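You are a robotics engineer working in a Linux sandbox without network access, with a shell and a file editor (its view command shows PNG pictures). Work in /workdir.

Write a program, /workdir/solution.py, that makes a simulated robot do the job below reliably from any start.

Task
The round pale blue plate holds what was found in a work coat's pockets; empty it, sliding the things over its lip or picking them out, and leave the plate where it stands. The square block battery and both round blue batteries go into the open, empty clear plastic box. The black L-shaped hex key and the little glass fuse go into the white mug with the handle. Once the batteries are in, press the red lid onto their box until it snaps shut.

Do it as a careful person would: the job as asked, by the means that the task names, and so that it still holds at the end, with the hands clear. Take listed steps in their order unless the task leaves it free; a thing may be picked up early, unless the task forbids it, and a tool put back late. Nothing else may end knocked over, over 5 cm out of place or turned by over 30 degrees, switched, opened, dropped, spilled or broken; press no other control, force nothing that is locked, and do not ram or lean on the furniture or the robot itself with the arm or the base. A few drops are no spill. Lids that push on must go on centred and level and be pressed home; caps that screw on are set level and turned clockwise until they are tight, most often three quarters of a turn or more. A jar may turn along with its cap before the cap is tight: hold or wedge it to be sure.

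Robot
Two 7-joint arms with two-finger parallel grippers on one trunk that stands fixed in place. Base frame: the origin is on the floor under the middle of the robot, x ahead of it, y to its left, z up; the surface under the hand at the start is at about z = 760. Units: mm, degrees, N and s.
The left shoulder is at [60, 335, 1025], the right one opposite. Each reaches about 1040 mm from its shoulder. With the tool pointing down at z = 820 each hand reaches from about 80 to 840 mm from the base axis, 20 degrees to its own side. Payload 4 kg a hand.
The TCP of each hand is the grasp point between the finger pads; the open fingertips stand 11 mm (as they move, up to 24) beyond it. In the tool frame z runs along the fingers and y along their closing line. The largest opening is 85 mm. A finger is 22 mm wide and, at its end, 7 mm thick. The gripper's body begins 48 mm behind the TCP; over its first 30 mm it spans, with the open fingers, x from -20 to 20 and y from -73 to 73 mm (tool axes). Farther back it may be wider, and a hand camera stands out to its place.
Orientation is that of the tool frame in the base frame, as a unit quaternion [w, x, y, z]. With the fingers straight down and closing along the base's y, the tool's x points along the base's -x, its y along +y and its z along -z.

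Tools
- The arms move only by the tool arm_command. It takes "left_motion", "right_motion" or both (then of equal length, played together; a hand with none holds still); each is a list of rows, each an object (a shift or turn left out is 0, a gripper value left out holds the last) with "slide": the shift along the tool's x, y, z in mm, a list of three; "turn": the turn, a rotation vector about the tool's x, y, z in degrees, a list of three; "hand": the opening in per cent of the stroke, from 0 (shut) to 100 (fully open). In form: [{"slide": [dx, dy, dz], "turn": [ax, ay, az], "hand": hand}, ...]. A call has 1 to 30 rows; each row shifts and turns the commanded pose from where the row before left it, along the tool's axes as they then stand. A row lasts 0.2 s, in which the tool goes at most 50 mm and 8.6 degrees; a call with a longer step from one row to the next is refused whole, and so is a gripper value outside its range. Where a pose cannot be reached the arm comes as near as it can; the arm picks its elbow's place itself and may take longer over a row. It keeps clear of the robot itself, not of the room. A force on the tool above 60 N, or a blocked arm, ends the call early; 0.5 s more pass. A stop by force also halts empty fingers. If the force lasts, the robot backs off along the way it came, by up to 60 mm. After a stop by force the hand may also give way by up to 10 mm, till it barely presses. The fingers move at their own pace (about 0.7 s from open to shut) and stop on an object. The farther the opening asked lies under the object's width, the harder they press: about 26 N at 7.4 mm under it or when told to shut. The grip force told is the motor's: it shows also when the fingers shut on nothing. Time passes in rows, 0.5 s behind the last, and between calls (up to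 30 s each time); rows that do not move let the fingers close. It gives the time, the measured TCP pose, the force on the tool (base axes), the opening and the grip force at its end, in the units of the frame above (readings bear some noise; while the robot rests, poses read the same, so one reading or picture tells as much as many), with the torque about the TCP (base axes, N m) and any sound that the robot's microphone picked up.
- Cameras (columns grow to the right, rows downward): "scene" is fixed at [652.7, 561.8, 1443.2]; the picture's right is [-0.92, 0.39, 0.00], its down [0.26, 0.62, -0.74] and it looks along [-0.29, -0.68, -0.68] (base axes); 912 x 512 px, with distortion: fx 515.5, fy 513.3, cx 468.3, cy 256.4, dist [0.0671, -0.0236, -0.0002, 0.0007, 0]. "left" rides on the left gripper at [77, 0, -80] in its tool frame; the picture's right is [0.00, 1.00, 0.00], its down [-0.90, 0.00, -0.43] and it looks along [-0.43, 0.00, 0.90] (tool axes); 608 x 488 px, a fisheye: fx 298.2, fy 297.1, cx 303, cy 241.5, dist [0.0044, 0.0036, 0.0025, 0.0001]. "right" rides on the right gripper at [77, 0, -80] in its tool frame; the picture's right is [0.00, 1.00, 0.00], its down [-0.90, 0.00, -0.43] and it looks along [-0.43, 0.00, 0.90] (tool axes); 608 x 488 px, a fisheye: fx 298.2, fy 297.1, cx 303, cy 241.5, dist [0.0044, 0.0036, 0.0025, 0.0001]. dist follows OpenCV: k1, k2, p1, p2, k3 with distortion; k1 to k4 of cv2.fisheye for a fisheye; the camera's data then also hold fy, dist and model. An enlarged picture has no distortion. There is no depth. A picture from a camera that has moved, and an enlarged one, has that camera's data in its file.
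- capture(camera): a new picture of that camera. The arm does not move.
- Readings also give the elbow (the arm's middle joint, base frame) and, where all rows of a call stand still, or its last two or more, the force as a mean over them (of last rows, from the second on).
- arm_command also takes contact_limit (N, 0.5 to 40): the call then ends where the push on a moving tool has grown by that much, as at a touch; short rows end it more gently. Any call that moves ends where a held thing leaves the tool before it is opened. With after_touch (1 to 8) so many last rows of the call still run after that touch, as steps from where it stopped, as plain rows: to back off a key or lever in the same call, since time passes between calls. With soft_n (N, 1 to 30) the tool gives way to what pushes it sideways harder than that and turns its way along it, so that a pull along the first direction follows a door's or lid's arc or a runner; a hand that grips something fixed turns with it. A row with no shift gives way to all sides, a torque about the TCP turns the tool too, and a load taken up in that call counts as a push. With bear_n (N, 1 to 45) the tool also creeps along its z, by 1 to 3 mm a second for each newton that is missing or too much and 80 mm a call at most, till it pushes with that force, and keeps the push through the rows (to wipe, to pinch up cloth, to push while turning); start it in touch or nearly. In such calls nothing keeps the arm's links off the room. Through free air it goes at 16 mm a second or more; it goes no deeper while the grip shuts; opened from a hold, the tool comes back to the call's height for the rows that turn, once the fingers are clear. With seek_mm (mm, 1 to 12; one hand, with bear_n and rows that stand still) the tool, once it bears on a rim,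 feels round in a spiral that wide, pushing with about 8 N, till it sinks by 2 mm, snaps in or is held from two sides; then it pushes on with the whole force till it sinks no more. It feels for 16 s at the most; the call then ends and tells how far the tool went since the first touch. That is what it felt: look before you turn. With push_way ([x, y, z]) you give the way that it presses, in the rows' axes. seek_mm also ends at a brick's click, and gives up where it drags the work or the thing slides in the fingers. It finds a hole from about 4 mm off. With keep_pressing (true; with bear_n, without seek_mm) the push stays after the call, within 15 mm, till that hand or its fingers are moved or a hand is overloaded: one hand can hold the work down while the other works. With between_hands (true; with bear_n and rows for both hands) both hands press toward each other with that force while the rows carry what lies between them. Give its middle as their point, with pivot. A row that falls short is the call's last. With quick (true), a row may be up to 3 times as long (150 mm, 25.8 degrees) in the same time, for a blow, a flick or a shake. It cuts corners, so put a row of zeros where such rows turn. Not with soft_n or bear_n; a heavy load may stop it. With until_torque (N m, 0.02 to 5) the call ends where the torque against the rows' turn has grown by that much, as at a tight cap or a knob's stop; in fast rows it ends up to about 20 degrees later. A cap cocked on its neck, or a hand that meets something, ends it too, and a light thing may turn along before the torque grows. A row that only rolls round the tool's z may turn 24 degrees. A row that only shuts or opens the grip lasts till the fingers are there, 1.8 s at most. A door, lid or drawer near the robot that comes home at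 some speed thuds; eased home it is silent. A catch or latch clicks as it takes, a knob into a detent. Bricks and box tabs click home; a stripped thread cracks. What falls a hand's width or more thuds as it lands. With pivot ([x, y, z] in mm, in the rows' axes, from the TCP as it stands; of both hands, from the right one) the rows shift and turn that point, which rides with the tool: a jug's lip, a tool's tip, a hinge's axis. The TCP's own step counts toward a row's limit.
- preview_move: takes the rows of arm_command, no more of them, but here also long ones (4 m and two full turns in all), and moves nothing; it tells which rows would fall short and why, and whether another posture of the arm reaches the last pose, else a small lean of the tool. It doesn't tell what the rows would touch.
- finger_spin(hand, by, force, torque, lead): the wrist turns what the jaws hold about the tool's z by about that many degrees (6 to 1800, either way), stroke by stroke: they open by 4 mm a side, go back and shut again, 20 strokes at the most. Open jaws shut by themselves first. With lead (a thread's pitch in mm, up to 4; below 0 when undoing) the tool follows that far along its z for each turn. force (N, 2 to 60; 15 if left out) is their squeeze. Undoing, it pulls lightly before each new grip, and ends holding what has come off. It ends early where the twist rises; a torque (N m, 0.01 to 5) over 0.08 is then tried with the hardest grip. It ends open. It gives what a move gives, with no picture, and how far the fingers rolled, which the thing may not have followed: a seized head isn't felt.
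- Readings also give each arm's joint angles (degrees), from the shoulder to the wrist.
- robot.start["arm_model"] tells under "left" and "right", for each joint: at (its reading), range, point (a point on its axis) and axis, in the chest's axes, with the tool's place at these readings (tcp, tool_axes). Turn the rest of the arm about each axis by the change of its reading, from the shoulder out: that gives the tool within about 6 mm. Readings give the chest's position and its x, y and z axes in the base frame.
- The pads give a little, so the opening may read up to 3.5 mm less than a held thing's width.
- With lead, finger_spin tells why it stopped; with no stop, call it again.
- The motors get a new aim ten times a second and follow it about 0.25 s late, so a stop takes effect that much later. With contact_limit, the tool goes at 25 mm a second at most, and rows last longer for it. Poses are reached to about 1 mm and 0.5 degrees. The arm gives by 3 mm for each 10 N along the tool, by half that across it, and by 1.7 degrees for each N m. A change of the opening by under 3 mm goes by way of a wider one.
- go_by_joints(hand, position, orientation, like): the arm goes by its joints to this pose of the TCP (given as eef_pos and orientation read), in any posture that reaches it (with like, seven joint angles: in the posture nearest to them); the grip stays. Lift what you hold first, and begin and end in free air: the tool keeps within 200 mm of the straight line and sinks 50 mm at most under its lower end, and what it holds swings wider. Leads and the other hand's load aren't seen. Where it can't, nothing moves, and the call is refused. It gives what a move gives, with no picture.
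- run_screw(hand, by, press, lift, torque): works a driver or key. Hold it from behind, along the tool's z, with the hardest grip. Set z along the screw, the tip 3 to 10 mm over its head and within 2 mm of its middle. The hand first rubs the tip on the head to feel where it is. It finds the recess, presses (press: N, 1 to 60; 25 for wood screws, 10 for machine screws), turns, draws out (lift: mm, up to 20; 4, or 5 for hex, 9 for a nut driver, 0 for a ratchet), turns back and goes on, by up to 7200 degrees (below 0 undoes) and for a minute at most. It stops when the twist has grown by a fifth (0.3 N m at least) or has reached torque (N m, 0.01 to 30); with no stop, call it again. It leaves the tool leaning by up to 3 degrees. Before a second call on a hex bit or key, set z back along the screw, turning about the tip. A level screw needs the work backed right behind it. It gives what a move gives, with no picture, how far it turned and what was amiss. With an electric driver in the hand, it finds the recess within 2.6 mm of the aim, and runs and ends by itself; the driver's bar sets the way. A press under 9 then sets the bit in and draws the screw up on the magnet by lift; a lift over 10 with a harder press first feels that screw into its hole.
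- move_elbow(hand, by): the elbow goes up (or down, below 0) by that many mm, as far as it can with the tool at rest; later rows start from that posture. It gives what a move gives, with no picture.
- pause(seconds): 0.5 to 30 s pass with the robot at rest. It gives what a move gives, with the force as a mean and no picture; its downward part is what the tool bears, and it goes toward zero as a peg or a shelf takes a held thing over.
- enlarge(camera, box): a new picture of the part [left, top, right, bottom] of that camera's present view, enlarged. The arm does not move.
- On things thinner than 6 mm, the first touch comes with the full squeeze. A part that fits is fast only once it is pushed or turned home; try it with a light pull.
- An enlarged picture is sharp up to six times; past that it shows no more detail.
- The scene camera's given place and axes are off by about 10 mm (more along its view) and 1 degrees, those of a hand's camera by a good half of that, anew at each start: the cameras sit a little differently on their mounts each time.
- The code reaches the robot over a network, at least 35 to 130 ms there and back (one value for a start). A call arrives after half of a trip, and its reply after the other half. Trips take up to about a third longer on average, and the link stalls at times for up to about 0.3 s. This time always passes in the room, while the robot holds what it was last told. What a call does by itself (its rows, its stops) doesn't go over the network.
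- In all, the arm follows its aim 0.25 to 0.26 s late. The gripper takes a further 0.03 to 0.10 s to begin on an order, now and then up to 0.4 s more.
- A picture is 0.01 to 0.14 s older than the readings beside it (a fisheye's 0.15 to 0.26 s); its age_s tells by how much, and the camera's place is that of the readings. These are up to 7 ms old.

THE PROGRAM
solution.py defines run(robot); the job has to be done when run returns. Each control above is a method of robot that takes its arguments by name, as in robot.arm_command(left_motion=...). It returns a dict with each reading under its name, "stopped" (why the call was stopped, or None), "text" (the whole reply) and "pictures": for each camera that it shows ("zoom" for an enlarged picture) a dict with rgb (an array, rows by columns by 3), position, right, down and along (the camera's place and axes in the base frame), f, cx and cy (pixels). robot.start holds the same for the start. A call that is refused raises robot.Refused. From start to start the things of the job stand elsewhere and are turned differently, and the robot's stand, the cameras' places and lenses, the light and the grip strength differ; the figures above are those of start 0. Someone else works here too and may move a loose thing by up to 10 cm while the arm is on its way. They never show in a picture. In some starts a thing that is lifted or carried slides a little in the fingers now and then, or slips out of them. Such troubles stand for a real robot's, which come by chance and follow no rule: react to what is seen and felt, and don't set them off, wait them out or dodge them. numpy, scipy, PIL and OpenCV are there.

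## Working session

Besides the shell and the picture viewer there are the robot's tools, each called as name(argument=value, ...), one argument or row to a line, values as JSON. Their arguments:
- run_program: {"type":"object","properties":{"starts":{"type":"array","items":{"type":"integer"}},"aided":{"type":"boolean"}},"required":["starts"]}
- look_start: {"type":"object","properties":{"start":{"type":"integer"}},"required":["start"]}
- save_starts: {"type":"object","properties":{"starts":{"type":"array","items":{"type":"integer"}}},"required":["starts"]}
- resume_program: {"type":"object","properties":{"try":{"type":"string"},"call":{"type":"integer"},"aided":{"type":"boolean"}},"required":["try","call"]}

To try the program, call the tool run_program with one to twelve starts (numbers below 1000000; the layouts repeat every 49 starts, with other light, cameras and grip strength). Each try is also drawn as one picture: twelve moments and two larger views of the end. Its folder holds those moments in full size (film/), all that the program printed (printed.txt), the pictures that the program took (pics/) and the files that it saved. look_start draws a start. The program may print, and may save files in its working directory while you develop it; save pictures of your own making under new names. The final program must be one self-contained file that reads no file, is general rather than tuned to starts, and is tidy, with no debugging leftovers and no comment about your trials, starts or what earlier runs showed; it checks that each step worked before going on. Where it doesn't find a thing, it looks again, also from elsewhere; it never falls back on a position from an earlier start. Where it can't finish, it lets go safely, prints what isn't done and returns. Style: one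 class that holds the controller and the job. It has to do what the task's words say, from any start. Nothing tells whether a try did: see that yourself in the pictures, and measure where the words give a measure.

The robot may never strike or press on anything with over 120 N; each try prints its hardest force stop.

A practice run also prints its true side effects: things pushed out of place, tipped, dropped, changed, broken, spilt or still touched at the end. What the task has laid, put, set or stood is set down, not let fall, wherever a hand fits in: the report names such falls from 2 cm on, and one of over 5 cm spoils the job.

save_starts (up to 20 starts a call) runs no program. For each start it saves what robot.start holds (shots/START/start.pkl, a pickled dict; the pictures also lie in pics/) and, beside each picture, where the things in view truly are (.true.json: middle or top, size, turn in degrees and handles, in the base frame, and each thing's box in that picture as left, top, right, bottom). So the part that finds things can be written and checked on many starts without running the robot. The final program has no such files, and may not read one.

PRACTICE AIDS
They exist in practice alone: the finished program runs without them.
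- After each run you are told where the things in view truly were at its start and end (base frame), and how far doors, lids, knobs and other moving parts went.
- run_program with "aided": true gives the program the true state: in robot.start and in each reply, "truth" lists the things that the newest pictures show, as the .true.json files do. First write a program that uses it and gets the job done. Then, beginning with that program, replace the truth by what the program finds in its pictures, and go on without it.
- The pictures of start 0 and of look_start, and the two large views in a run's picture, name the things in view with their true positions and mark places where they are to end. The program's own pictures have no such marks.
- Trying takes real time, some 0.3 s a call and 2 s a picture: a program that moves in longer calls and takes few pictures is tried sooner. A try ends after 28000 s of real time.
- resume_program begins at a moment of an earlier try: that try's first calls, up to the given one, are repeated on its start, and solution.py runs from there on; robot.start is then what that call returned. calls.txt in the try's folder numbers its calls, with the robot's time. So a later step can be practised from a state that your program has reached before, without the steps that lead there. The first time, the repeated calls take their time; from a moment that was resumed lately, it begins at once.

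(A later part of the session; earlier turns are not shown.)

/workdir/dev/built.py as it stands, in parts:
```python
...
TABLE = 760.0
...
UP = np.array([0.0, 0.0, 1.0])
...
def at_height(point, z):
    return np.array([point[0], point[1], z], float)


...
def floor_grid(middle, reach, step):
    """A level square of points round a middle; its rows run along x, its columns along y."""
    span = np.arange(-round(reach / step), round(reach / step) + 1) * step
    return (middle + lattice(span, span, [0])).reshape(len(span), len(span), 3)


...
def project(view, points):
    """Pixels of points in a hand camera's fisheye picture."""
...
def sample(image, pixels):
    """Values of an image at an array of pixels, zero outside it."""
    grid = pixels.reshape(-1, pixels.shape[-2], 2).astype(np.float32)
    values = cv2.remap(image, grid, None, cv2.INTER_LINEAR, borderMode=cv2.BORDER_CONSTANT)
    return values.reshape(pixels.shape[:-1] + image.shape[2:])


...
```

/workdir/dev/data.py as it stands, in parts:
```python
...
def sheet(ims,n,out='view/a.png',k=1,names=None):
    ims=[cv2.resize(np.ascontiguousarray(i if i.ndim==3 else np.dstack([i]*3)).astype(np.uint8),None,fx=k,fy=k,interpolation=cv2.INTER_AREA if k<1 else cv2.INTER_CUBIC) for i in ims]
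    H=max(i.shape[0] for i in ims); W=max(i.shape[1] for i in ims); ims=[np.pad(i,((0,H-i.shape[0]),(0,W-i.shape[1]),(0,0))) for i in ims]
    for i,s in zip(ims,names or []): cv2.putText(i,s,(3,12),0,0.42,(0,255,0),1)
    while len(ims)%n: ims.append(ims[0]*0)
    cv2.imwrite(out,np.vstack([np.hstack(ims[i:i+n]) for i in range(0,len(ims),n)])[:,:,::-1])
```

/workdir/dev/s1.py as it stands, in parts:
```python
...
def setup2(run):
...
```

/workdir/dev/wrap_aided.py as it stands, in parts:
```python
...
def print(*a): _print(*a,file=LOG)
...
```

```bash
cd /workdir; cat dev/p_job.py
```

```text
    # --------------------------------------------------------------- picking

    @staticmethod
    def grasps(thing):
        """The ways to take a thing, the best first. Leaning fingers pinch it with their low corners."""
        length, width, height = thing.size
        base, across = thing.at[2] - height / 2, height if thing.kind == 'key' else width
        if thing.kind == 'key':
            usual = [(along, turn, pitch) for along in (-24, -31.5) for turn, pitch in ((180, 20), (0, -20))]
            awkward = [(22, 0, 20), (15, 180, 20), (22, 180, -20)]
        elif thing.kind == 'fuse':
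            usual = list(product((0, -4, 4), (0, 180), [20]))
            awkward = [(0, 0, 45), (0, 180, 45)]
        elif height > 40:
            usual, awkward = list(product([0], (0, 180, 90, 270), [0])), []
        else:
            usual = list(product((0, -7, 7, -13, 13), (0, 180), [0]))
            awkward = [(along, turn, pitch) for pitch in (25, 42) for along, turn in ((10, 0), (-10, 180))]
        for rank, (along, turn, pitch) in enumerate(usual + awkward):
            angles, span = (thing.yaw + turn, pitch), length if turn % 180 else across
            hang = 0.0 if pitch else max(1.7, height - 22)
            tips = at_height(thing.at + along * heading(thing.yaw), base + hang)
            yield SimpleNamespace(
                thing=thing, angles=angles, tips=tips, across=span, hang=hang, deep=False,
                place=tips + FINGER * abs(np.sin(np.radians(pitch))) * UP - TIP * attitude(*angles)[:, 2],
                opening=span + (18 if height > 40 else 13 if HOMES[thing.kind] == 'box' else 9.5),
                squeeze=span - (4.5 if thing.kind == 'fuse' else 9), cost=0.15 * rank + 12 * (rank >= len(usual)))

    def best_grasp(self, hand, thing, obstacles):
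        """The grasp that best fits into the reach, between the obstacles and on the plate's slope."""
        grasps, walls = list(self.grasps(thing)), self.walls()
        for grasp in grasps:
            (yaw, pitch), half = grasp.angles, grasp.opening / 2
            grasp.clash, *near = (clash(grasp.place, grasp.angles, grasp.opening, points)
                                  for points in (walls, *obstacles))
            ends = lattice([-FINGER, 0, FINGER], [-half - 7, half + 7], [0])
            ends[:, 2] = -np.sin(np.radians(pitch)) * ends[:, 0]
            ends = grasp.tips + ends @ spin(yaw).T - ends[:, 2].min() * UP
            stilted = max(0.0, np.max(self.ground(ends) - ends[:, 2]))
            failed = sum(apart(miss.place, grasp.place) < 3 and abs(nearest(miss.angles[0] - yaw, 0)) < 15
                         for miss in self.misses)
            grasp.cost += (3 * grasp.clash + 2 * np.minimum(near, 6).sum() + (3 if pitch else 1) * stilted + 4 * failed
                           + 0.5 * strain(hand, grasp.place, grasp.angles)
                           + 0.004 * abs(nearest(yaw - EASY_YAW * SIDE[hand], 0)))
        return min(grasps, key=lambda grasp: grasp.cost)

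    def pick(self, hand, thing, obstacles):
        """Take a thing, looking once more from just above it; tells whether it is held."""
        for _ in range(3):
            grasp = self.best_grasp(hand, thing, obstacles)
            if grasp.clash > 18:
                return False
            hover = grasp.place - 65 * attitude(*grasp.angles)[:, 2]
            self.travel(hand, hover, grasp.angles, opening=grasp.opening)
            before, thing = thing, self.find_again(self.look(hand), thing)
            if thing is None and any(apart(place, before.at) < 4 for place in self.unseen):
                thing = before      # found here twice, so it has not gone but is hidden from this side
            if thing is None:
                self.unseen.append(before.at)
                return False
            if apart(thing.at, before.at) < 4 and abs(nearest(thing.yaw - before.yaw, 0, 180)) < 8:
                break
        grasp = min(self.grasps(thing), key=lambda way: np.linalg.norm(way.place - grasp.place)
                    + np.abs(nearest(np.subtract(way.angles, grasp.angles), 0)).sum())
        leaning = grasp.angles[1] != 0
        clear = thing.size[2] - grasp.hang + (4 if apart(thing.at, self.plate) < PLATE.flat else 14)
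        if (self.settle(hand, grasp.place + clear * UP, grasp.angles, step=20, contact_limit=8)
                and self.lower(hand, grasp.place[2], *((clear - 4, 2.5, 1) if leaning else (0, 4, 3))) < clear - 2):
            return self.take(hand, grasp)
        return self.give_up(hand, grasp)

    def carry(self, hand, place, angles, height=CLEAR):
        """Travel with a thing in hand; tells whether both got there."""
        there = self.travel(hand, place, angles, max(height, CLEAR))
        return self.holds(hand) and there

    def put_back(self, hand):
        """Set down what the hand still holds where it was taken."""
        if self.holds(hand):
            grasp = self.held[hand]
            self.carry(hand, grasp.place + 40 * UP, grasp.angles, CLEAR + 50)
            if self.holds(hand):
                self.lower(hand, grasp.place[2], 5, 3, 2)
            self.let_go(hand, grasp.opening)
            self.shift(hand, 60 * UP, step=15)

    # --------------------------------------------------------------- placing

    def put_in_box(self, hand, grasp):
        """Set a battery down on a free part of the box's floor, the fingers closing along the box."""
        yaw = easy_yaw(hand, self.box.yaw + 90)
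        if not self.carry(hand, self.box.at + 45 * heading(yaw) + 85 * UP, (yaw, 0)):
            return False
        views = self.look(hand)
        if not self.update('box', hand, views):
            return False
        taken = self.blue_in_box(views)
        slots = ((0, 32, -32, 16, -16, 40, -40) if grasp.thing.size[2] > 40
                 else np.array([1, -1, 0.3, -0.3]) * (28 - grasp.across / 2))
        slot = min(slots, key=lambda slot: np.sum(np.abs(taken - slot) < grasp.across / 2 + 8) // 12)
        angles = (nearest(self.box.yaw + 90, yaw, 180), 0)
        middle = attitude(*angles) @ grasp.taken[1].T @ (grasp.thing.at - grasp.taken[0])
        floor = self.box.at + slot * self.box.axes[:, 0] + (BOX.floor - BOX.rim) * UP
        place = floor + grasp.thing.size[2] / 2 * UP - middle
        self.settle(hand, place + 75 * UP, angles, within=2)
        self.move(hand, place + 22 * UP, step=5, contact_limit=5)
        down = self.lower(hand, place[2], 12, 3, 2) < 25 and self.holds(hand)
        if down:
            self.let_go(hand, grasp.across + 7)
        self.shift(hand, 75 * UP, step=20)
        return down

    def fresh_lean(self, hand, leans, places):
        """The easiest of the angles at these places; one that was used before gives way to another view."""
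        self.leans.append(min(leans, key=lambda lean: sum(strain(hand, place, lean) for place in places)
                              + 3 * self.leans.count(lean)))
        return self.leans[-1]

    def aim_at_mug(self, hand, yaw, height):
        """Bring the held thing near the mug and look into it; tells whether the mug has stayed in its place."""
        place = self.mug.at + 60 * heading(yaw) + height * UP
        angles = self.fresh_lean(hand, product([yaw], (20, 10, 0, 30)), [place])
        return self.carry(hand, place, angles) and self.update('mug', hand, self.look(hand))

    def put_fuse_in_mug(self, hand, grasp):
        """Lower the fuse into the mug as far as the hand fits, and let it go there."""
        if not self.aim_at_mug(hand, 90 * SIDE[hand], 75):
            return False
        leans = [(yaw * SIDE[hand], pitch) for pitch in (0, 6, -6, 12, -12) for yaw in (90, 135, 180)]
        angles = min(leans, key=lambda lean: strain(hand, self.mug.at - 22 * UP, lean))
        place = self.mug.at + 5 * attitude(*angles)[:, 2]
        self.move(hand, place + 50 * UP, angles, step=25)
        self.settle(hand, place + 32 * UP, angles, within=1.5)
        self.move(hand, place - 5 * UP, step=5, contact_limit=4)
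        down = self.lower(hand, self.mug.at[2] - 22, 3, 2.5, 2) < 15 and self.holds(hand)
        if down:
            self.shift(hand, 2 * UP)
            self.let_go(hand, grasp.across + 3.5)
        self.shift(hand, 85 * UP, step=20)
        return down

    def deep_grasp(self, hand, pinch):
        """A grip along the key's free end where it juts over the plate's lip, with the pose that lays it there.

        The lip's far side is preferred, away from the bench's edge; the hand leans out less on that side.
        """
        key, (place, axes), ways = pinch.thing, pinch.taken, []
        handle = [self.mug.at + MUG.handle * heading(turn) - 10 * UP for turn in range(0, 360, 10)]
        walls = np.vstack([self.walls(), handle])
        walls = walls[walls[:, 2] > TABLE + PLATE.rim + 1]
        for yaw, pitch in [*product(range(0, 75, 15), (25, 15)), *product(range(75, 181, 15), (35, 25, 15))]:
            yaw *= SIDE[hand]
            frame, tool = spin(yaw + 180, PROP.slope), attitude(yaw, pitch)
            middle = self.on_ground(self.plate + PROP.bend * heading(yaw), KEY[2] / 2) - KEY[0] / 2 * frame[:, 0]
            turn = frame @ spin(key.yaw).T
            laid = middle + turn @ (place - key.at), angles_of(turn @ axes)
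            deep = middle + (PROP.grip - KEY[0] / 2) * frame[:, 0] - tool @ [5, 0, TIP], (yaw, pitch)
            cost = sum(strain(hand, *pose) + 2 * clash(*pose, 45, walls) for pose in (laid, deep))
            cost += 0.05 * abs(yaw - 60 * SIDE[hand]) - 0.1 * pitch
            cost += 4 * sum(apart(miss.place, deep[0]) < 25 for miss in self.misses)
            ways.append(SimpleNamespace(thing=key, place=deep[0], angles=deep[1], across=KEY[2], opening=30, squeeze=0,
                                        cost=cost, deep=True, laid=laid,
                                        key=((middle - deep[0]) @ tool, tool.T @ frame)))
        return min(ways, key=lambda way: way.cost)

    def regrip_key(self, hand, pinch):
        """Lay the key over the plate's lip and take it there between the pads, as the fingertips hold it poorly."""
        grasp = self.deep_grasp(hand, pinch)
        place, angles = grasp.laid
        if not self.carry(hand, place + 30 * UP, angles):
            return False
        self.settle(hand, place + 20 * UP, angles, within=1.5)
        self.lower(hand, place[2], 2, 2)
        self.let_go(hand, pinch.opening)
        self.shift(hand, 25 * UP, step=10)
        way_in = attitude(*grasp.angles)[:, 2]
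        self.travel(hand, grasp.place - 50 * way_in, grasp.angles, opening=grasp.opening)
        self.settle(hand, grasp.place, grasp.angles, within=1.5, step=5, contact_limit=4)
        if not self.take(hand, grasp):
            return False
        grasp.place = grasp.place - PROP.bend * heading(grasp.angles[0])    # if put back, it goes into the plate
        return True

    def put_key_in_mug(self, hand, grasp):
        """Hang the key over the mug, bend down, and stand it on the mug's floor."""
        if not grasp.deep and not self.regrip_key(hand, grasp):
            return False
        grasp = self.held[hand]
        leans = product(SIDE[hand] * np.array([110, 135, 90, 160, 180]), [grasp.angles[1] + PROP.slope - 75])
        angles = self.fresh_lean(hand, leans, [self.mug.at, self.mug.at + 135 * UP])
        if not self.aim_at_mug(hand, angles[0], 125) or self.move(hand, self.mug.at + 135 * UP, angles, step=20):
            return False
        key = self.key_in_hand(*self.look(hand), grasp)
        if key is None:
            return False
        key = key @ attitude(*angles).T
        middle = (key.min(axis=0) + key.max(axis=0) + key.mean(axis=0)) / 3
        place = at_height(self.mug.at - middle, self.mug.at[2] - MUG.rim + MUG.floor - key[:, 2].min())
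        self.settle(hand, place + 110 * UP, angles, within=1.5, step=20)
        self.move(hand, place + 20 * UP, step=5, contact_limit=4)
        down = self.lower(hand, place[2], 15, 2.5, 2) < 25 and self.holds(hand)
        if down:
            self.shift(hand, 1.5 * UP)
            self.let_go(hand, 12)
        self.shift(hand, 130 * UP, step=20)
        return down

    def stow(self, kind, count, put):
        """Move the things of a kind, trying again after a miss or a slip; counts those seen and those set down."""
        hand, seen, set_down = self.take_turn(getattr(self, HOMES[kind]).at), 0, 0
        for _ in range(5 + 2 * count):
            thing, obstacles = self.locate(hand, kind)
            if thing is None:
                return seen, set_down
            if self.pick(hand, thing, obstacles):
                released = any(self.holds(hand) and put(hand, self.held[hand]) for _ in range(4))
                self.put_back(hand)
                where, arrived = at_height(self.place(hand), TABLE), self.arrived(hand, kind)
                if released and not arrived:
                    self.losses.append(where)
                seen, set_down = seen + arrived, set_down + released
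            if seen == count:
                break
        return seen, seen

    # ------------------------------------------------------------------- lid

    def lid_grasp(self, hand):
        """The pinch on the middle of a long side's border that is easiest to reach."""
        ways, walls = [], self.walls()
        for side, flip, pitch in product((1, -1), (0, 180), range(20, 50, 5)):
            tips = self.lid.at + self.lid.axes @ [0, side * LID.pinch, LID.recess - LID.top]
            axes = self.lid.axes @ attitude(flip, pitch)
            angles = angles_of(axes)
            place = tips - (TIP - 0.8) * axes[:, 2] + FINGER * axes[:, 0] + 4 * heading(angles[0])
            cost = strain(hand, place, angles) + strain(hand, place + 110 * UP, angles)
            cost += 0.1 * pitch + 0.02 * abs(nearest(angles[0] - 90 * SIDE[hand], 0)) + 0.02 * place[0]
            cost += 2 * clash(place, angles, 30, walls) + 4 * sum(apart(miss.place, place) < 25 for miss in self.misses)
            ways.append(SimpleNamespace(place=place, angles=angles, across=LID.border, opening=30, squeeze=0, cost=cost,
                                        lid=((self.lid.at - place - UP) @ axes, axes.T @ self.lid.axes)))
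        return min(ways, key=lambda way: way.cost)

    def pick_lid(self, hand):
        """Pinch the lid's border with the fingers just off the recess, so that it does not tip."""
        grasp = self.lid_grasp(hand)
        hover = grasp.place - 75 * attitude(*grasp.angles)[:, 2]
        self.travel(hand, hover, grasp.angles, max(CLEAR, hover[2]), grasp.opening)
        views = self.look(hand)
        if not self.update('lid', hand, views):
            return False
        if self.lid_on_its_back(views[0]):
            self.turn_lid_over(hand)
            return False
        grasp = self.lid_grasp(hand)
        self.travel(hand, grasp.place + 40 * UP, grasp.angles)
        self.settle(hand, grasp.place + 9 * UP, grasp.angles, step=20, contact_limit=8)
        short = self.lower(hand, grasp.place[2], 6, 2)
        self.settle(hand, grasp.place + (short + 1) * UP, within=0.45)
        self.grip(hand, LID.border - 2)
        return self.take(hand, grasp)

    def tab_grasp(self, hand):
        """A pinch on a tab of the upturned lid, with the pose that then has it on edge where it first lay."""
        ways, walls = [], self.walls()
        for end, side, turn in product((1, -1), (1, -1), (-110, -90, -70, 70, 90, 110)):
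            axes = self.lid.axes @ attitude(90 * side, -42)
            tips = self.lid.at + self.lid.axes @ [end * (LID.length - LID.tab) / 2, 5 * side, -3]
            place, angles = tips - TIP * axes[:, 2], angles_of(axes)
            lean = (self.lid_home.yaw + turn, 76)
            middle = at_height(self.lid_home.at, TABLE + 44) - 26 * heading(lean[0])
            on_edge = middle - attitude(*lean) @ axes.T @ (self.lid.at - place), lean
            cost = sum(strain(hand, *pose) + 2 * clash(*pose, 30, walls) for pose in ((place, angles), on_edge))
            cost += 0.02 * abs(abs(turn) - 90) + 8 * sum(apart(miss.place, place) < 15 for miss in self.misses)
            ways.append(SimpleNamespace(place=place, angles=angles, across=LID.tab, opening=30, squeeze=0, cost=cost,
                                        on_edge=on_edge))
        return min(ways, key=lambda way: way.cost)

    def turn_lid_over(self, hand):
        """Stand the upturned lid on its long edge, leaning on the fingers, and draw them out from under it."""
        grasp = self.tab_grasp(hand)
        self.travel(hand, grasp.place + 100 * UP, grasp.angles, CLEAR + 50, grasp.opening)
        self.move(hand, grasp.place + 30 * UP, step=5, contact_limit=4)
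        self.settle(hand, grasp.place + 28 * UP, contact_limit=4)
        self.lower(hand, grasp.place[2], 12, 2.5, 2)
        self.shift(hand, 2 * UP)
        place, angles = grasp.on_edge
        if self.take(hand, grasp) and self.carry(hand, place + 70 * UP, angles, CLEAR + 50):
            self.lower(hand, place[2], 15, 2.5, 3)
            self.let_go(hand, grasp.opening)
            tips = self.place(hand) + TIP * self.axes(hand)[:, 2]
            for back, pitch in ((30, angles[1]), (60, 20), (100, 20)):
                lean = (angles[0], pitch)
                self.move(hand, tips + back * heading(lean[0]) - TIP * attitude(*lean)[:, 2], lean, step=10)
            self.shift(hand, 100 * UP, step=30)
            self.look_for_lid(hand, self.lid_home.at)
        else:
            self.recover_lid(hand)

    def recover_lid(self, hand):
        """Set the lid down if it is still held, or else see where it fell."""
        if self.holds(hand):
            self.put_back(hand)
        else:
            self.look_for_lid(hand, self.losses[-1])

    def look_for_lid(self, hand, near):
        self.lid = SimpleNamespace(at=at_height(near, TABLE + LID.top + 5), yaw=self.lid.yaw, axes=self.lid.axes)
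        self.update('lid', hand, self.look_twice(hand, self.lid.at, 220))

    def lid_over_box(self, hand, grasp):
        """Tool pose that has the held lid level, with its skirt on the box's rim."""
        middle, frame = grasp.lid
        poses = [(self.box.at + (LID.top - LID.skirt) * UP - axes @ middle, angles_of(axes))
                 for axes in (spin(self.box.yaw + turn) @ frame.T for turn in (0, 180))]
        return min(poses, key=lambda pose: strain(hand, *pose) + 0.1 * abs(nearest(pose[1][0] - 85 * SIDE[hand], 0)))

    def lay_lid(self, hand, grasp):
        """Carry the lid beside the box, see both once more, and set it down on the rim."""
        place, angles = self.lid_over_box(hand, grasp)
        outward = attitude(*angles) @ grasp.lid[0] * [1, 1, 0]
        beside = place + 2.2 * outward + 60 * heading(angles[0]) + 40 * UP
        if not self.carry(hand, beside, angles, beside[2] + 5):
            return False
        view, = self.look(hand)
        grasp.lid = self.lid_in_hand(view, grasp)
        view.free *= cv2.dilate(view.tones['red'], disc(7)) < 0.3
        if not self.update('box', hand, [view]):
            return False
        place, angles = self.lid_over_box(hand, grasp)
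        self.move(hand, place + 30 * UP, angles, step=25)
        self.settle(hand, place + 13 * UP, angles, within=0.6)
        self.lower(hand, place[2], 6, 3, 2)
        down = self.holds(hand)
        if down:
            self.shift(hand, 0.8 * UP)
            self.let_go(hand, 17)
        self.shift(hand, 30 * UP, step=10)
        return down

    def press_lid(self, hand):
        """Press on the lid's middle, feeling round for its seat if it lies high; tells whether it is home."""
        seat, home = self.box.at[2] + LID.seated + TIP, False
        for _ in range(3):
            angles = (easy_yaw(hand, self.box.yaw), 0)
            self.travel(hand, at_height(self.lid.at, seat + 75) + 30 * heading(angles[0]), angles, opening=0)
            if not self.update('lid', hand, self.look(hand)):
                continue
            if self.lid.at[2] < self.box.at[2] - 5:
                return False
            self.move(hand, at_height(self.lid.at, seat + 25), step=20)
            if self.lower(hand, seat + 18, 22, 2.5, 2) + 18 > 2:
                self.call('arm_command', **{hand + '_motion': [{}] * 3}, bear_n=12, seek_mm=7)
            if self.place(hand)[2] < seat + 2:
                self.call('arm_command', **{hand + '_motion': [{}] * 8}, bear_n=30)
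            home = abs(self.place(hand)[2] - seat + 1.5) < 3
            self.shift(hand, 40 * UP, step=15)
            if home and self.snapped:
                break
        return home

    def close_box(self):
        """Lay the lid on the box and press it home, taking it up again if it slips or lies askew."""
        hand, self.lid_home = self.take_turn(self.box.at), self.lid
        for _ in range(10):
            if not self.pick_lid(hand):
                continue
            if any(self.holds(hand) and self.lay_lid(hand, self.held[hand]) for _ in range(4)):
                self.lid = SimpleNamespace(at=self.box.at + 10 * UP, yaw=self.box.yaw, axes=self.box.axes)
                if self.press_lid(hand):
                    return self.snapped
            else:
                self.recover_lid(hand)
        return False

    # ------------------------------------------------------------------- job

    def take_turn(self, place):
        """The hand on whose side of the plate a place lies; the other one makes way."""
        hand, other = ('left', 'right') if place[1] > self.plate[1] else ('right', 'left')
        self.park(other)
        return hand

    def work(self, to_do):
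        """Do the steps in their order, striking each off the list once it is seen to be done."""
        if not self.find_plate():
            print('The plate could not be found.')
            return
        self.survey_bench()
        for kind, height in (('box', BOX.rim + 3), ('mug', MUG.rim), ('lid', LID.top)):
            if not self.find_site(kind, height):
                print(f'The {kind} could not be found.')
                return
        outside = set()
        for kind, count, put in (('cell', 2, self.put_in_box), ('block', 1, self.put_in_box),
                                 ('fuse', 1, self.put_fuse_in_mug), ('key', 1, self.put_key_in_mug)):
            seen, set_down = self.stow(kind, count, put)
            if seen == count:
                del to_do[kind]
            elif set_down >= count:
                to_do[kind] += ' (set down there, but not seen afterwards)'
            else:
                outside.add(HOMES[kind])
        if 'box' not in outside and self.close_box():
            del to_do['lid']

    def run(self):
        to_do = {kind: f'{name} into the {HOMES[kind]}' for kind, name in NAMES.items()}
        to_do['lid'] = 'the lid onto the box until it snaps shut'
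        try:
            self.work(to_do)
        except (self.robot.Refused, ValueError, cv2.error) as error:
            print('The job broke off:', error)
        for hand in SIDE:
            self.put_back(hand)
            self.park(hand)
        print('Not done: ' + '; '.join(to_do.values()) if to_do else 'Done.')


def run(robot):
    Job(robot).run()
```

```bash
cd /workdir; cat dev/s1.py dev/s2.py dev/off.py dev/data.py dev/wrap_log.py dev/wrap_fault.py dev/fault.sh dev/build.sh; ls runs | tail -30
```

```text
from off import *
def setup2(run):
    V=views(run); J=job(); S=V[-1].state
    J.plate=S['plate']; J.box,J.mug,J.lid=(SimpleNamespace(**V[20].state[k]) for k in('box','mug','lid'))
    for h in SIDE: J.mount[h]=[v for v in V if v.hand==h][-1].mount
    for v in V: remount(v,J.mount[v.hand]); v.free=unhidden(v)
    J.survey=[v for v in V if 'survey' in v.tag]
    for h in SIDE: J.balance(h,[v for v in J.survey if v.hand==h])
    for v in V: v.tones=tones(v,J.tint[v.hand])
    return J,V
if __name__=='__main__':
    J,V=setup2('/workdir/runs/046_start5017')
    print([v.tag for v in V[42:64]])
    mid=J.plate+[7,-140,0]; ims=[];names=[]
    grid=J.on_ground(floor_grid(mid,90,1.0),3)
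    for i in (44,46,48,50):
        W=V[i:i+2]
        for v in W: ims.append(sample(v.rgb,project(v,grid))); names.append(v.tag)
        ims.append(J.common_marks(W,grid)[0]*255); names.append('marks')
        print(i,[(t.at-J.plate,t.yaw,t.score) for t in J.find_thin(W,'key',mid,60)])
    sheet(ims,6,'../view/a.png',1.2,names)
from s1 import *
J,V=setup2('/workdir/runs/046_start5017')
for i in (44,46,48,50,53,55,57,59):
    print(i,[(t.at-J.plate,round(t.yaw),round(t.score,2)) for t in J.find_thin(V[i:i+2],'key',J.plate+[0,-150,0],200)])
for i in (52,61): print(i,[(t.at-J.plate,round(t.yaw),round(t.score,2)) for t in J.find_thin(V[i:i+1],'key',J.plate+[8,-138,0],12,288+np.arange(-16,17,4))])
# false finds: views in which the key is not on the bench
import built
for run in sorted(glob.glob('/workdir/runs/04[236]*')):
    J,V=setup2(run)
    W=[v for v in V if 'aim_at_mug' in v.tag or 'arrived_r' in v.tag]
    L=[v for v in V if 'locate_r' in v.tag][:2]
    a=J.find_thin(L,'key',J.plate,200)
    b=J.find_thin(W[-1:],'key',J.plate+[0,-150,0],160)
    print(run[-13:],[((t.at-J.plate)[:2],round(t.yaw),round(t.score,2)) for t in a],'|',[((t.at-J.plate)[:2],round(t.yaw),round(t.score,2)) for t in b],flush=True)
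"""offline harness"""
import sys,os,time,glob,pickle; sys.path.insert(0,'/workdir/dev')
from data import *
PARTS=['p_head','p_vis','p_move','p_see0','p_see1','p_see2','p_job']
src=''.join(open(f'/workdir/dev/{p}.py').read() for p in PARTS if os.path.exists(f'/workdir/dev/{p}.py'))
open('/workdir/dev/built.py','w').write(src)
from built import *
np.set_printoptions(precision=1,suppress=True,linewidth=200)
RUNS=sorted(r for r in glob.glob('/workdir/runs/0[2-9]*') if glob.glob(r+'/v02*') and '025_start69' not in r and '025_start107' not in r)
def job(): return Job(SimpleNamespace(start={}))
def true_plate(V):
    for v in V:
        if 'plate' in v.known: return at_height(v.known['plate']['centre'],TABLE)
    return at_height(np.array(V[0].known['block battery']['centre'])-[31.5,-35,0],TABLE)
def setup(run):
    V=views(run); J=job(); J.plate=true_plate(V); c=run+'/mount.pkl'
    for v in V: remount(v,np.zeros(6)); v.free=unhidden(v)
    J.survey=[v for v in V if 'survey' in v.tag]
    if os.path.exists(c): J.mount=pickle.load(open(c,'rb'))
    else:
        for h,s in (('left',[40,230,0]),('right',[10,-150,0])):
            t=time.time(); J.calibrate(h,[v for v in J.survey if v.hand==h],J.plate+s)
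            print(run[-12:],h,J.mount[h].round(2).tolist(),round(time.time()-t,1))
        pickle.dump(J.mount,open(c,'wb'))
    for v in V: remount(v,J.mount[v.hand]); v.free=unhidden(v)
    T=next(v.known['food box'] for v in V if 'food box' in v.known); J.box=SimpleNamespace(at=at_height(T['centre'],826.6),yaw=T['yaw'],axes=spin(T['yaw']))
    T=next(v.known['mug'] for v in V if 'mug' in v.known); J.mug=SimpleNamespace(at=at_height(T['centre'],855)-17*heading(T['yaw']),yaw=0,axes=spin(0))
    T=next((v.known['lid'] for v in V if 'lid' in v.known)); J.lid=SimpleNamespace(at=at_height(T['centre'],787),yaw=T['yaw'],axes=spin(T['yaw']))
    for h in SIDE: J.balance(h,[v for v in J.survey if v.hand==h])
    for v in V: v.tones=tones(v,J.tint[v.hand])
    return J,V
def tagged(V,*t): return [v for v in V if any(x in v.tag for x in t)]

def truth(v,name):
    c=[x for x in v.truth if x['name']==name]; return c[0] if c else v.known.get(name)
def draw(v,shape,at,axes,im=None,col=(0,255,0)):
    im=v.rgb.copy() if im is None else im
    for p in project(v,silhouette(shape,at,axes,v.place)[0]): cv2.circle(im,tuple(np.rint(p).astype(int)),1,col,-1)
    return im
TN={'block':'block battery','cell':'aa battery','fuse':'glass fuse','key':'hex key'}
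def conv(kind,x):
    c=np.array(x['centre'],float); yaw=x['yaw']; side=1 if x.get('tilt',0)<90 else -1
    if kind=='key': c=c-side*15.5*heading(yaw+90)
    return c,yaw,side
def err(t,v):
    C=[conv(t.kind,x) for x in v.truth if x['name']==TN[t.kind]]
    if not C: return None
    c,yaw,side=min(C,key=lambda c:apart(c[0],t.at)); d=(t.at-c)@spin(yaw)
    return np.r_[d[:2],nearest(t.yaw-yaw,0,360 if t.kind=='key' else 180)]
def groups(V,tag):
    G=[]
    for i,v in enumerate(V):
        if tag in v.tag:
            if i and tag in V[i-1].tag and len(G[-1])<2: G[-1].append(v)
            else: G.append([v])
    return G
import pickle,glob,cv2,numpy as np,os
from types import SimpleNamespace
def load(f):
    d=pickle.load(open(f,'rb')); d['rgb']=np.ascontiguousarray(cv2.imdecode(d['rgb'],1)[:,:,::-1]); v=SimpleNamespace(**d); v.run=f.split('/')[-2]; return v
def views(run,pat='*'): return [load(f) for f in sorted(glob.glob(f'{run}/v[0-9]*_{pat}.pkl'),key=lambda f:int(os.path.basename(f)[1:].split('_')[0]))]
def sheet(ims,n,out='view/a.png',k=1,names=None):
    ims=[cv2.resize(np.ascontiguousarray(i if i.ndim==3 else np.dstack([i]*3)).astype(np.uint8),None,fx=k,fy=k,interpolation=cv2.INTER_AREA if k<1 else cv2.INTER_CUBIC) for i in ims]
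    H=max(i.shape[0] for i in ims); W=max(i.shape[1] for i in ims); ims=[np.pad(i,((0,H-i.shape[0]),(0,W-i.shape[1]),(0,0))) for i in ims]
    for i,s in zip(ims,names or []): cv2.putText(i,s,(3,12),0,0.42,(0,255,0),1)
    while len(ims)%n: ims.append(ims[0]*0)
    cv2.imwrite(out,np.vstack([np.hstack(ims[i:i+n]) for i in range(0,len(ims),n)])[:,:,::-1])


import pickle,sys,inspect,traceback
np.set_printoptions(precision=1,suppress=True,linewidth=200)
TN={'block':'block battery','cell':'aa battery','fuse':'glass fuse','key':'hex key','box':'food box','mug':'mug','lid':'lid'}
LOG=open('log.txt','w',buffering=1)
def log(*a): print(*a,file=LOG)
class Log(Job):
    n=0; truth=None
    def __init__(self,robot):
        Job.__init__(self,robot); self.truth=robot.start.get('truth') or []; self.known={x['name']:x for x in self.truth}
    def call(self,control,**a):
        try: r=Job.call(self,control,**a)
        except self.robot.Refused as e: log('! REFUSED',control,str(e)[:200]); raise
        if r.get('truth'): self.truth=r['truth']; self.known.update({x['name']:x for x in r['truth']})
        if control not in('pause','capture','enlarge'):
            h=a.get('hand') or ('left' if 'left_motion' in a else 'right')
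            who=[f.function for f in inspect.stack(0)[1:8] if f.function not in('move_hands','move','call','shift','travel','<genexpr>')][:2]
            heard=[l[:100] for l in r['text'].splitlines() if l.startswith('heard') or 'short' in l or 'out of reach' in l]
            log('  %5.1f %s %-26s'%(r['time_s'],h[0],'<'.join(who)),self.place(h),self.angles(h).round().astype(int),'w',self.width(h),'g',r[h+'_gripper_force'],'Fz',r[h+'_wrist_force'][2],(r['stopped'] or '').split('): ')[-1][:45],*heard)
        return r
    def view_of(self,hand,picture):
        v=Job.view_of(self,hand,picture); st=[f.function for f in inspect.stack(0)[1:9] if f.function not in('look','<listcomp>','look_down','look_twice','view_of')]
        v.tag='%02d_%s_%s'%(self.n,st[0],hand[0]); self.n+=1
        d={k:x for k,x in vars(v).items() if k not in('tones','free')}; d['truth']=self.truth; d['known']=dict(self.known); d['mount']=self.mount[hand].copy(); d['rgb']=cv2.imencode('.png',v.rgb[:,:,::-1])[1]
        d['state']={k:(getattr(self,k) if k=='plate' or getattr(self,k) is None else dict(vars(getattr(self,k)))) for k in('plate','box','mug','lid')}
        pickle.dump(d,open('v%s.pkl'%v.tag,'wb')); return v
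    def off(self,kind,t):
        C=[x for x in self.truth if x['name']==TN[kind]]
        if not C: return ''
        x=min(C,key=lambda x:apart(x['centre'],t.at)); c=np.array(x['centre'],float)
        if kind=='key': c=c-(1 if x['tilt']<90 else -1)*15.3*heading(x['yaw']+90)
        if kind=='mug': c=c-17*heading(x['yaw'])
        return 'err %s %.1f tilt %s z %s'%(((t.at-c)@spin(x['yaw']))[:2],nearest(t.yaw-x['yaw'],0,180)*(kind!='mug'),x.get('tilt'),x['foot_top_z'])
    def find_site(self,kind,height):
        n=self.n; r=Job.find_site(self,kind,height); t=getattr(self,kind)
        log('#' if r and n==self.n else '!','site',kind,self.n-n,self.plate,*((t.at,round(t.yaw),round(float(t.share),2)) if r else ())); return r
    def update(self,kind,hand,views):
        b=getattr(self,kind); r=Job.update(self,kind,hand,views); t=getattr(self,kind)
        log('#' if r else '!','update',views[0].tag,kind,r,t.at,'%.1f'%t.yaw,'tilt %.1f'%np.degrees(np.arccos(min(1,t.axes[2,2]))),'share %.2f'%getattr(t,'share',0),'moved %.1f'%apart(b.at,t.at),self.off(kind,t)); return r
    def locate(self,hand,kind):
        n=self.n; t,o=Job.locate(self,hand,kind)
        log('#' if t and self.n==n+2 else '!','locate',kind,n,self.n-n,*((t.at-self.plate,t.size,'%.0f score %.2f'%(t.yaw,t.score),(lambda g:'cost %.1f clash %.1f pitch %d'%(g.cost,g.clash,g.angles[1]))(self.best_grasp(hand,t,o)),self.off(kind,t)) if t else ())); return t,o
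    def find_again(self,views,thing):
        t=Job.find_again(self,views,thing)
        log('#' if t else '!','again',views[0].tag,*((t.at-thing.at,'%.1f score %.2f'%(nearest(t.yaw-thing.yaw,0,180),t.score),self.off(t.kind,t)) if t else ())); return t
    def arrived(self,hand,kind):
        r=Job.arrived(self,hand,kind); log('#' if r else '!','arrived',kind,r,self.contents); return r
    def key_in_hand(self,view,grasp):
        r=Job.key_in_hand(view,grasp); x=self.known.get('hex key',{}); k=np.zeros((1,3)) if r is None else r@view.tool[1].T+view.tool[0]
        log('#' if r is not None else '!','key in hand',k[:,2].min().round(),k[:,2].max().round(),x.get('tilt'),x.get('foot_top_z')); return r
    def deep_grasp(self,hand,pinch):
        g=Job.deep_grasp(self,hand,pinch); log('# deep',g.place-self.plate,g.angles,g.laid[1],'cost %.1f'%g.cost); return g
    def take(self,hand,grasp):
        if hasattr(grasp,'key'): log('# propped',[self.known.get('hex key',{}).get(k) for k in('tilt','foot_top_z')])
        return Job.take(self,hand,grasp)
    def lid_in_hand(self,view,grasp):
        r=Job.lid_in_hand(view,grasp); x=self.known.get('lid',{})
        log('# lid in hand',r[0]-grasp.lid[0],Rotation.from_matrix(grasp.lid[1].T@r[1]).as_rotvec(degrees=True),x.get('tilt'),x.get('foot_top_z')); return r
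    def lid_on_its_back(self,view):
        r=Job.lid_on_its_back(self,view); t=self.known.get('lid',{}).get('tilt',0); log('!' if r or t>90 else '#','on its back',r,t); return r
    def tab_grasp(self,hand):
        g=Job.tab_grasp(self,hand); log('! tab grasp',g.place-self.plate,g.angles,g.on_edge[0]-self.plate,np.array(g.on_edge[1]),'cost %.1f'%g.cost,self.known.get('lid')); return g
    def holds(self,hand):
        was=self.held.get(hand); r=Job.holds(self,hand)
        if was and not r: log('! lost',getattr(getattr(was,'thing',0),'kind','lid'),self.place(hand),self.width(hand),[f.function for f in inspect.stack(0)[1:3]])
        return r
def wrap(name):
    def f(self,*a):
        r=getattr(Job,name)(self,*a); log('#' if r else '!',name,r); return r
    setattr(Log,name,f)
for name in('pick','put_in_box','put_fuse_in_mug','put_key_in_mug','regrip_key','pick_lid','lay_lid','press_lid'): wrap(name)
MAIN=Log
def run(robot):
    try: MAIN(robot).run()
    except Exception: log('! EXC',traceback.format_exc()); raise


PLAN=%PLAN%
class Fault(Log):
    """drops[kind] = fraction of the way at which the fingers open; offs[kind] = belief error"""
    def __init__(self,robot):
        Log.__init__(self,robot)
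        self.rng=np.random.default_rng(int(abs(sum(robot.start['left_eef_pos'])*10+robot.start['right_eef_pos'][1]*1000)))
        self.drops={k:[float(self.rng.choice(PLAN['frac']))] for k in PLAN['drop'] if self.rng.random()<PLAN['p']}
        self.offs=set(PLAN.get('off',()))
        log('# faults',self.drops,self.offs)
    def carry(self,hand,place,angles,height=CLEAR):
        g=self.held[hand]; kind=getattr(getattr(g,'thing',0),'kind','lid')+'2'*getattr(g,'deep',0)
        if PLAN.get('resq'): self.grip(hand,g.squeeze)
        if self.drops.get(kind):
            f=self.drops[kind].pop(); h=max(height,CLEAR); here=self.place(hand); a0=self.angles(hand)
            if f<0: self.move(hand,at_height(here,here[2]-f*(h-here[2])),step=30)
            else:
                self.move(hand,at_height(here,h),step=30)
                if f>0: self.swing(hand,at_height(here+f*(place-here),h+f*max(0,place[2]-h)),a0+f*(nearest(np.r_[angles,0][:3],a0)-a0))
            if self.holds(hand):
                self.call('arm_command',**{hand+'_motion':[{'hand':100*(g.across+12)/85},{'hand':100*(g.across+12)/85},{'hand':0}]})
                self.grip(hand,0); log('! DROPPED',kind,f,self.place(hand)-self.plate)
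            return self.holds(hand)
        return Log.carry(self,hand,place,angles,height)
    def stow(self,kind,*a):
        return (a[0],a[0]) if kind in PLAN.get('skip',()) else Log.stow(self,kind,*a)
    def take(self,hand,grasp):
        if hasattr(grasp,'key') and 'deep' in self.offs:
            self.offs.discard('deep'); self.grip(hand,0); self.shift(hand,20*UP,step=6); log('! DEEP DROP'); return self.give_up(hand,grasp)
        return Log.take(self,hand,grasp)
    def close_box(self): return 'lid' in PLAN.get('skip',()) or Log.close_box(self)
    def nudge(self,kind):
        if kind in self.offs:
            self.offs.discard(kind); t=getattr(self,kind); d=self.rng.uniform(40,100)*heading(self.rng.uniform(0,360)); t.at=t.at+d
            t.yaw+=self.rng.uniform(-25,25)*(kind!='mug'); t.axes=spin(t.yaw); log('! NUDGED',kind,d)
    def put_in_box(self,*a):
        self.nudge('box'); return Log.put_in_box(self,*a)
    def aim_at_mug(self,*a):
        self.nudge('mug'); return Log.aim_at_mug(self,*a)
    def pick_lid(self,*a):
        self.nudge('lid'); return Log.pick_lid(self,*a)
MAIN=Fault
#!/bin/sh
cd /workdir/dev; python - "$1" <<'P'
import sys; open('wf.py','w').write(open('wrap_fault.py').read().replace('%PLAN%',sys.argv[1]))
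P
./build.sh wrap_log.py wf.py
#!/bin/sh
cd /workdir/dev; cat p_head.py p_vis.py p_move.py p_see0.py p_see1.py p_see2.py p_job.py "$@" > ../solution.py; python -m py_compile ../solution.py; rm -rf ../__pycache__; wc -l ../solution.py
044_start16
044_start4
045_start38
045_start4
046_start5013
046_start5015
046_start5016
046_start5017
046_start5019
046_start5020
046_start5022
046_start5024
046_start5025
046_start5026
046_start5028
046_start5029
047_start1
047_start14
047_start17
047_start22
047_start25
047_start34
047_start4
047_start8
048_start17
048_start22
048_start34
048_start35
048_start4
048_start8
```

```bash
cd /workdir/dev; cat > s3.py <<'E'
from s1 import *
ims=[];names=[]
for st in (4,8,17,34,22):
    J,V=setup2(f'/workdir/runs/048_start{st}')
    L=[v for v in V if 'locate_r' in v.tag]
    print(st,[v.tag for v in L])
    k=[v.known['hex key'] for v in L][-1]; print(k, J.plate)
    mid=at_height(k['centre'],TABLE)
    grid=floor_grid(mid+5*UP,80,1.0)
    for v in L[4:10]:
        ims.append(sample(v.rgb,project(v,grid))); names.append(f'{st} '+v.tag)
sheet(ims,6,'../view/a.png',1.5,names)
E
python s3.py; grep -h '^[#!]' ../runs/048_start22/log.txt | tail -32
```

```text
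4 ['31_locate_r', '32_locate_r', '36_locate_r', '37_locate_r', '40_locate_r', '41_locate_r', '42_locate_r', '43_locate_r', '44_locate_r', '45_locate_r', '46_locate_r', '47_locate_r']
{'name': 'hex key', 'centre': [480.0, -90.0, 770.0], 'size': [95.0, 36.0, 5.0], 'yaw': 106.0, 'tilt': 119, 'foot_top_z': [735.0, 804.0], 'handles': [[477.0, -105.0, 777.0]]} [497.2  32.2 760. ]
8 ['31_locate_r', '32_locate_r', '36_locate_r', '37_locate_r', '40_locate_r', '41_locate_r', '42_locate_r', '43_locate_r', '44_locate_r', '45_locate_r', '46_locate_r', '47_locate_r']
{'name': 'hex key', 'centre': [365.0, -172.0, 762.0], 'size': [95.0, 36.0, 5.0], 'yaw': -163.0, 'tilt': 180, 'foot_top_z': [760.0, 765.0], 'handles': [[378.0, -184.0, 762.0]]} [347.1 -68.7 760. ]
17 ['31_locate_r', '32_locate_r', '36_locate_r', '37_locate_r', '40_locate_r', '41_locate_r', '42_locate_r', '43_locate_r', '44_locate_r', '45_locate_r', '46_locate_r', '47_locate_r']
{'name': 'hex key', 'centre': [445.0, -93.0, 769.0], 'size': [95.0, 36.0, 5.0], 'yaw': 140.0, 'tilt': 89, 'foot_top_z': [732.0, 806.0], 'handles': [[456.0, -103.0, 779.0]]} [347.3 -19.1 760. ]
34 ['31_locate_r', '32_locate_r', '36_locate_r', '37_locate_r', '40_locate_r', '41_locate_r', '42_locate_r', '43_locate_r', '44_locate_r', '45_locate_r', '46_locate_r', '47_locate_r']
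{'name': 'hex key', 'centre': [375.0, -135.0, 771.0], 'size': [95.0, 36.0, 5.0], 'yaw': 152.0, 'tilt': 145, 'foot_top_z': [745.0, 797.0], 'handles': [[379.0, -152.0, 775.0]]} [347.9 -18.9 760. ]
22 ['31_locate_r', '32_locate_r', '36_locate_r', '37_locate_r', '40_locate_r', '41_locate_r', '42_locate_r', '43_locate_r', '45_locate_r', '46_locate_r', '47_locate_r', '48_locate_r', '50_locate_r', '51_locate_r', '52_locate_r', '53_locate_r', '55_locate_r', '56_locate_r', '57_locate_r', '58_locate_r', '60_locate_r', '61_locate_r', '62_locate_r', '63_locate_r', '65_locate_r', '66_locate_r', '67_locate_r', '68_locate_r']
{'name': 'hex key', 'centre': [486.0, -212.0, 774.0], 'size': [95.0, 36.0, 5.0], 'yaw': -166.0, 'tilt': 14, 'foot_top_z': [759.0, 789.0], 'handles': [[491.0, -195.0, 776.0]]} [398.6  32.5 760. ]
# put_fuse_in_mug True
# update 35_arrived_r mug True [ 353.9 -188.9  855.8] 0.0 tilt 0.0 share 0.99 moved 0.2 err [-1.4  0.9] -0.0 tilt 0 z [760.0, 855.0]
# arrived fuse True {'box': 1500, 'mug': np.int64(124)}
# locate key 36 2 [  3.  -17.8   6.8] (95.0, 36.0, 5.0) 0 score 0.70 cost 0.3 clash -0.0 pitch 20 err [-0.9  0. ] 0.2 tilt 0 z [764.0, 770.0]
# again 38_pick_r [-2.   0.2  0. ] -0.2 score 0.72 err [-2.9  0.2] 0.1 tilt 0 z [764.0, 770.0]
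# pick True
# deep [  67.2 -116.4   53.8] (-60, 25) [-59.9  -1.9  -0.5] cost -2.5
# propped [22, [763.0, 804.0]]
# regrip_key True
! DROPPED key2 0.6 [ -11.9 -213.2  194.7]
! lost key [ 386.2 -180.7  954.7] 0.2 ['carry', 'aim_at_mug']
! put_key_in_mug False
# update 39_arrived_r mug True [ 354.  -189.2  856. ] -0.0 tilt 0.0 share 0.99 moved 0.3 err [-1.3  1.2] -0.0 tilt 0 z [760.0, 855.0]
! arrived key False {'box': 1500, 'mug': np.int64(125)}
! locate key 40 4 [  87.5 -230.4    2.5] (95.0, 36.0, 5.0) 191 score 0.37 cost 0.4 clash -0.0 pitch -20 err [-3.6  1.6] -3.2 tilt 14 z [759.0, 789.0]
! again 44_pick_r
! pick False
! locate key 45 4 [  87.5 -230.6    2.5] (95.0, 36.0, 5.0) 191 score 0.36 cost 0.4 clash -0.0 pitch -20 err [-3.6  1.8] -3.3 tilt 14 z [759.0, 789.0]
! again 49_pick_r
! pick False
! locate key 50 4 [  86.5 -230.7    2.5] (95.0, 36.0, 5.0) 191 score 0.39 cost 0.7 clash -0.0 pitch -20 err [-2.6  1.6] -3.4 tilt 14 z [759.0, 789.0]
! again 54_pick_r
! pick False
! locate key 55 4 [  86.5 -229.9    2.5] (95.0, 36.0, 5.0) 192 score 0.36 cost 4.4 clash -0.0 pitch -20 err [-2.7  0.9] -2.4 tilt 14 z [759.0, 789.0]
! again 59_pick_r
! pick False
! locate key 60 4 [  87.5 -230.4    2.5] (95.0, 36.0, 5.0) 191 score 0.37 cost 4.7 clash -0.0 pitch -20 err [-3.6  1.5] -2.9 tilt 14 z [759.0, 789.0]
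! again 64_pick_r
! pick False
! locate key 65 4 [  86.3 -229.9    2.5] (95.0, 36.0, 5.0) 192 score 0.40 cost 8.4 clash -0.0 pitch -20 err [-2.5  0.9] -1.9 tilt 14 z [759.0, 789.0]
! again 69_pick_r
! pick False
```

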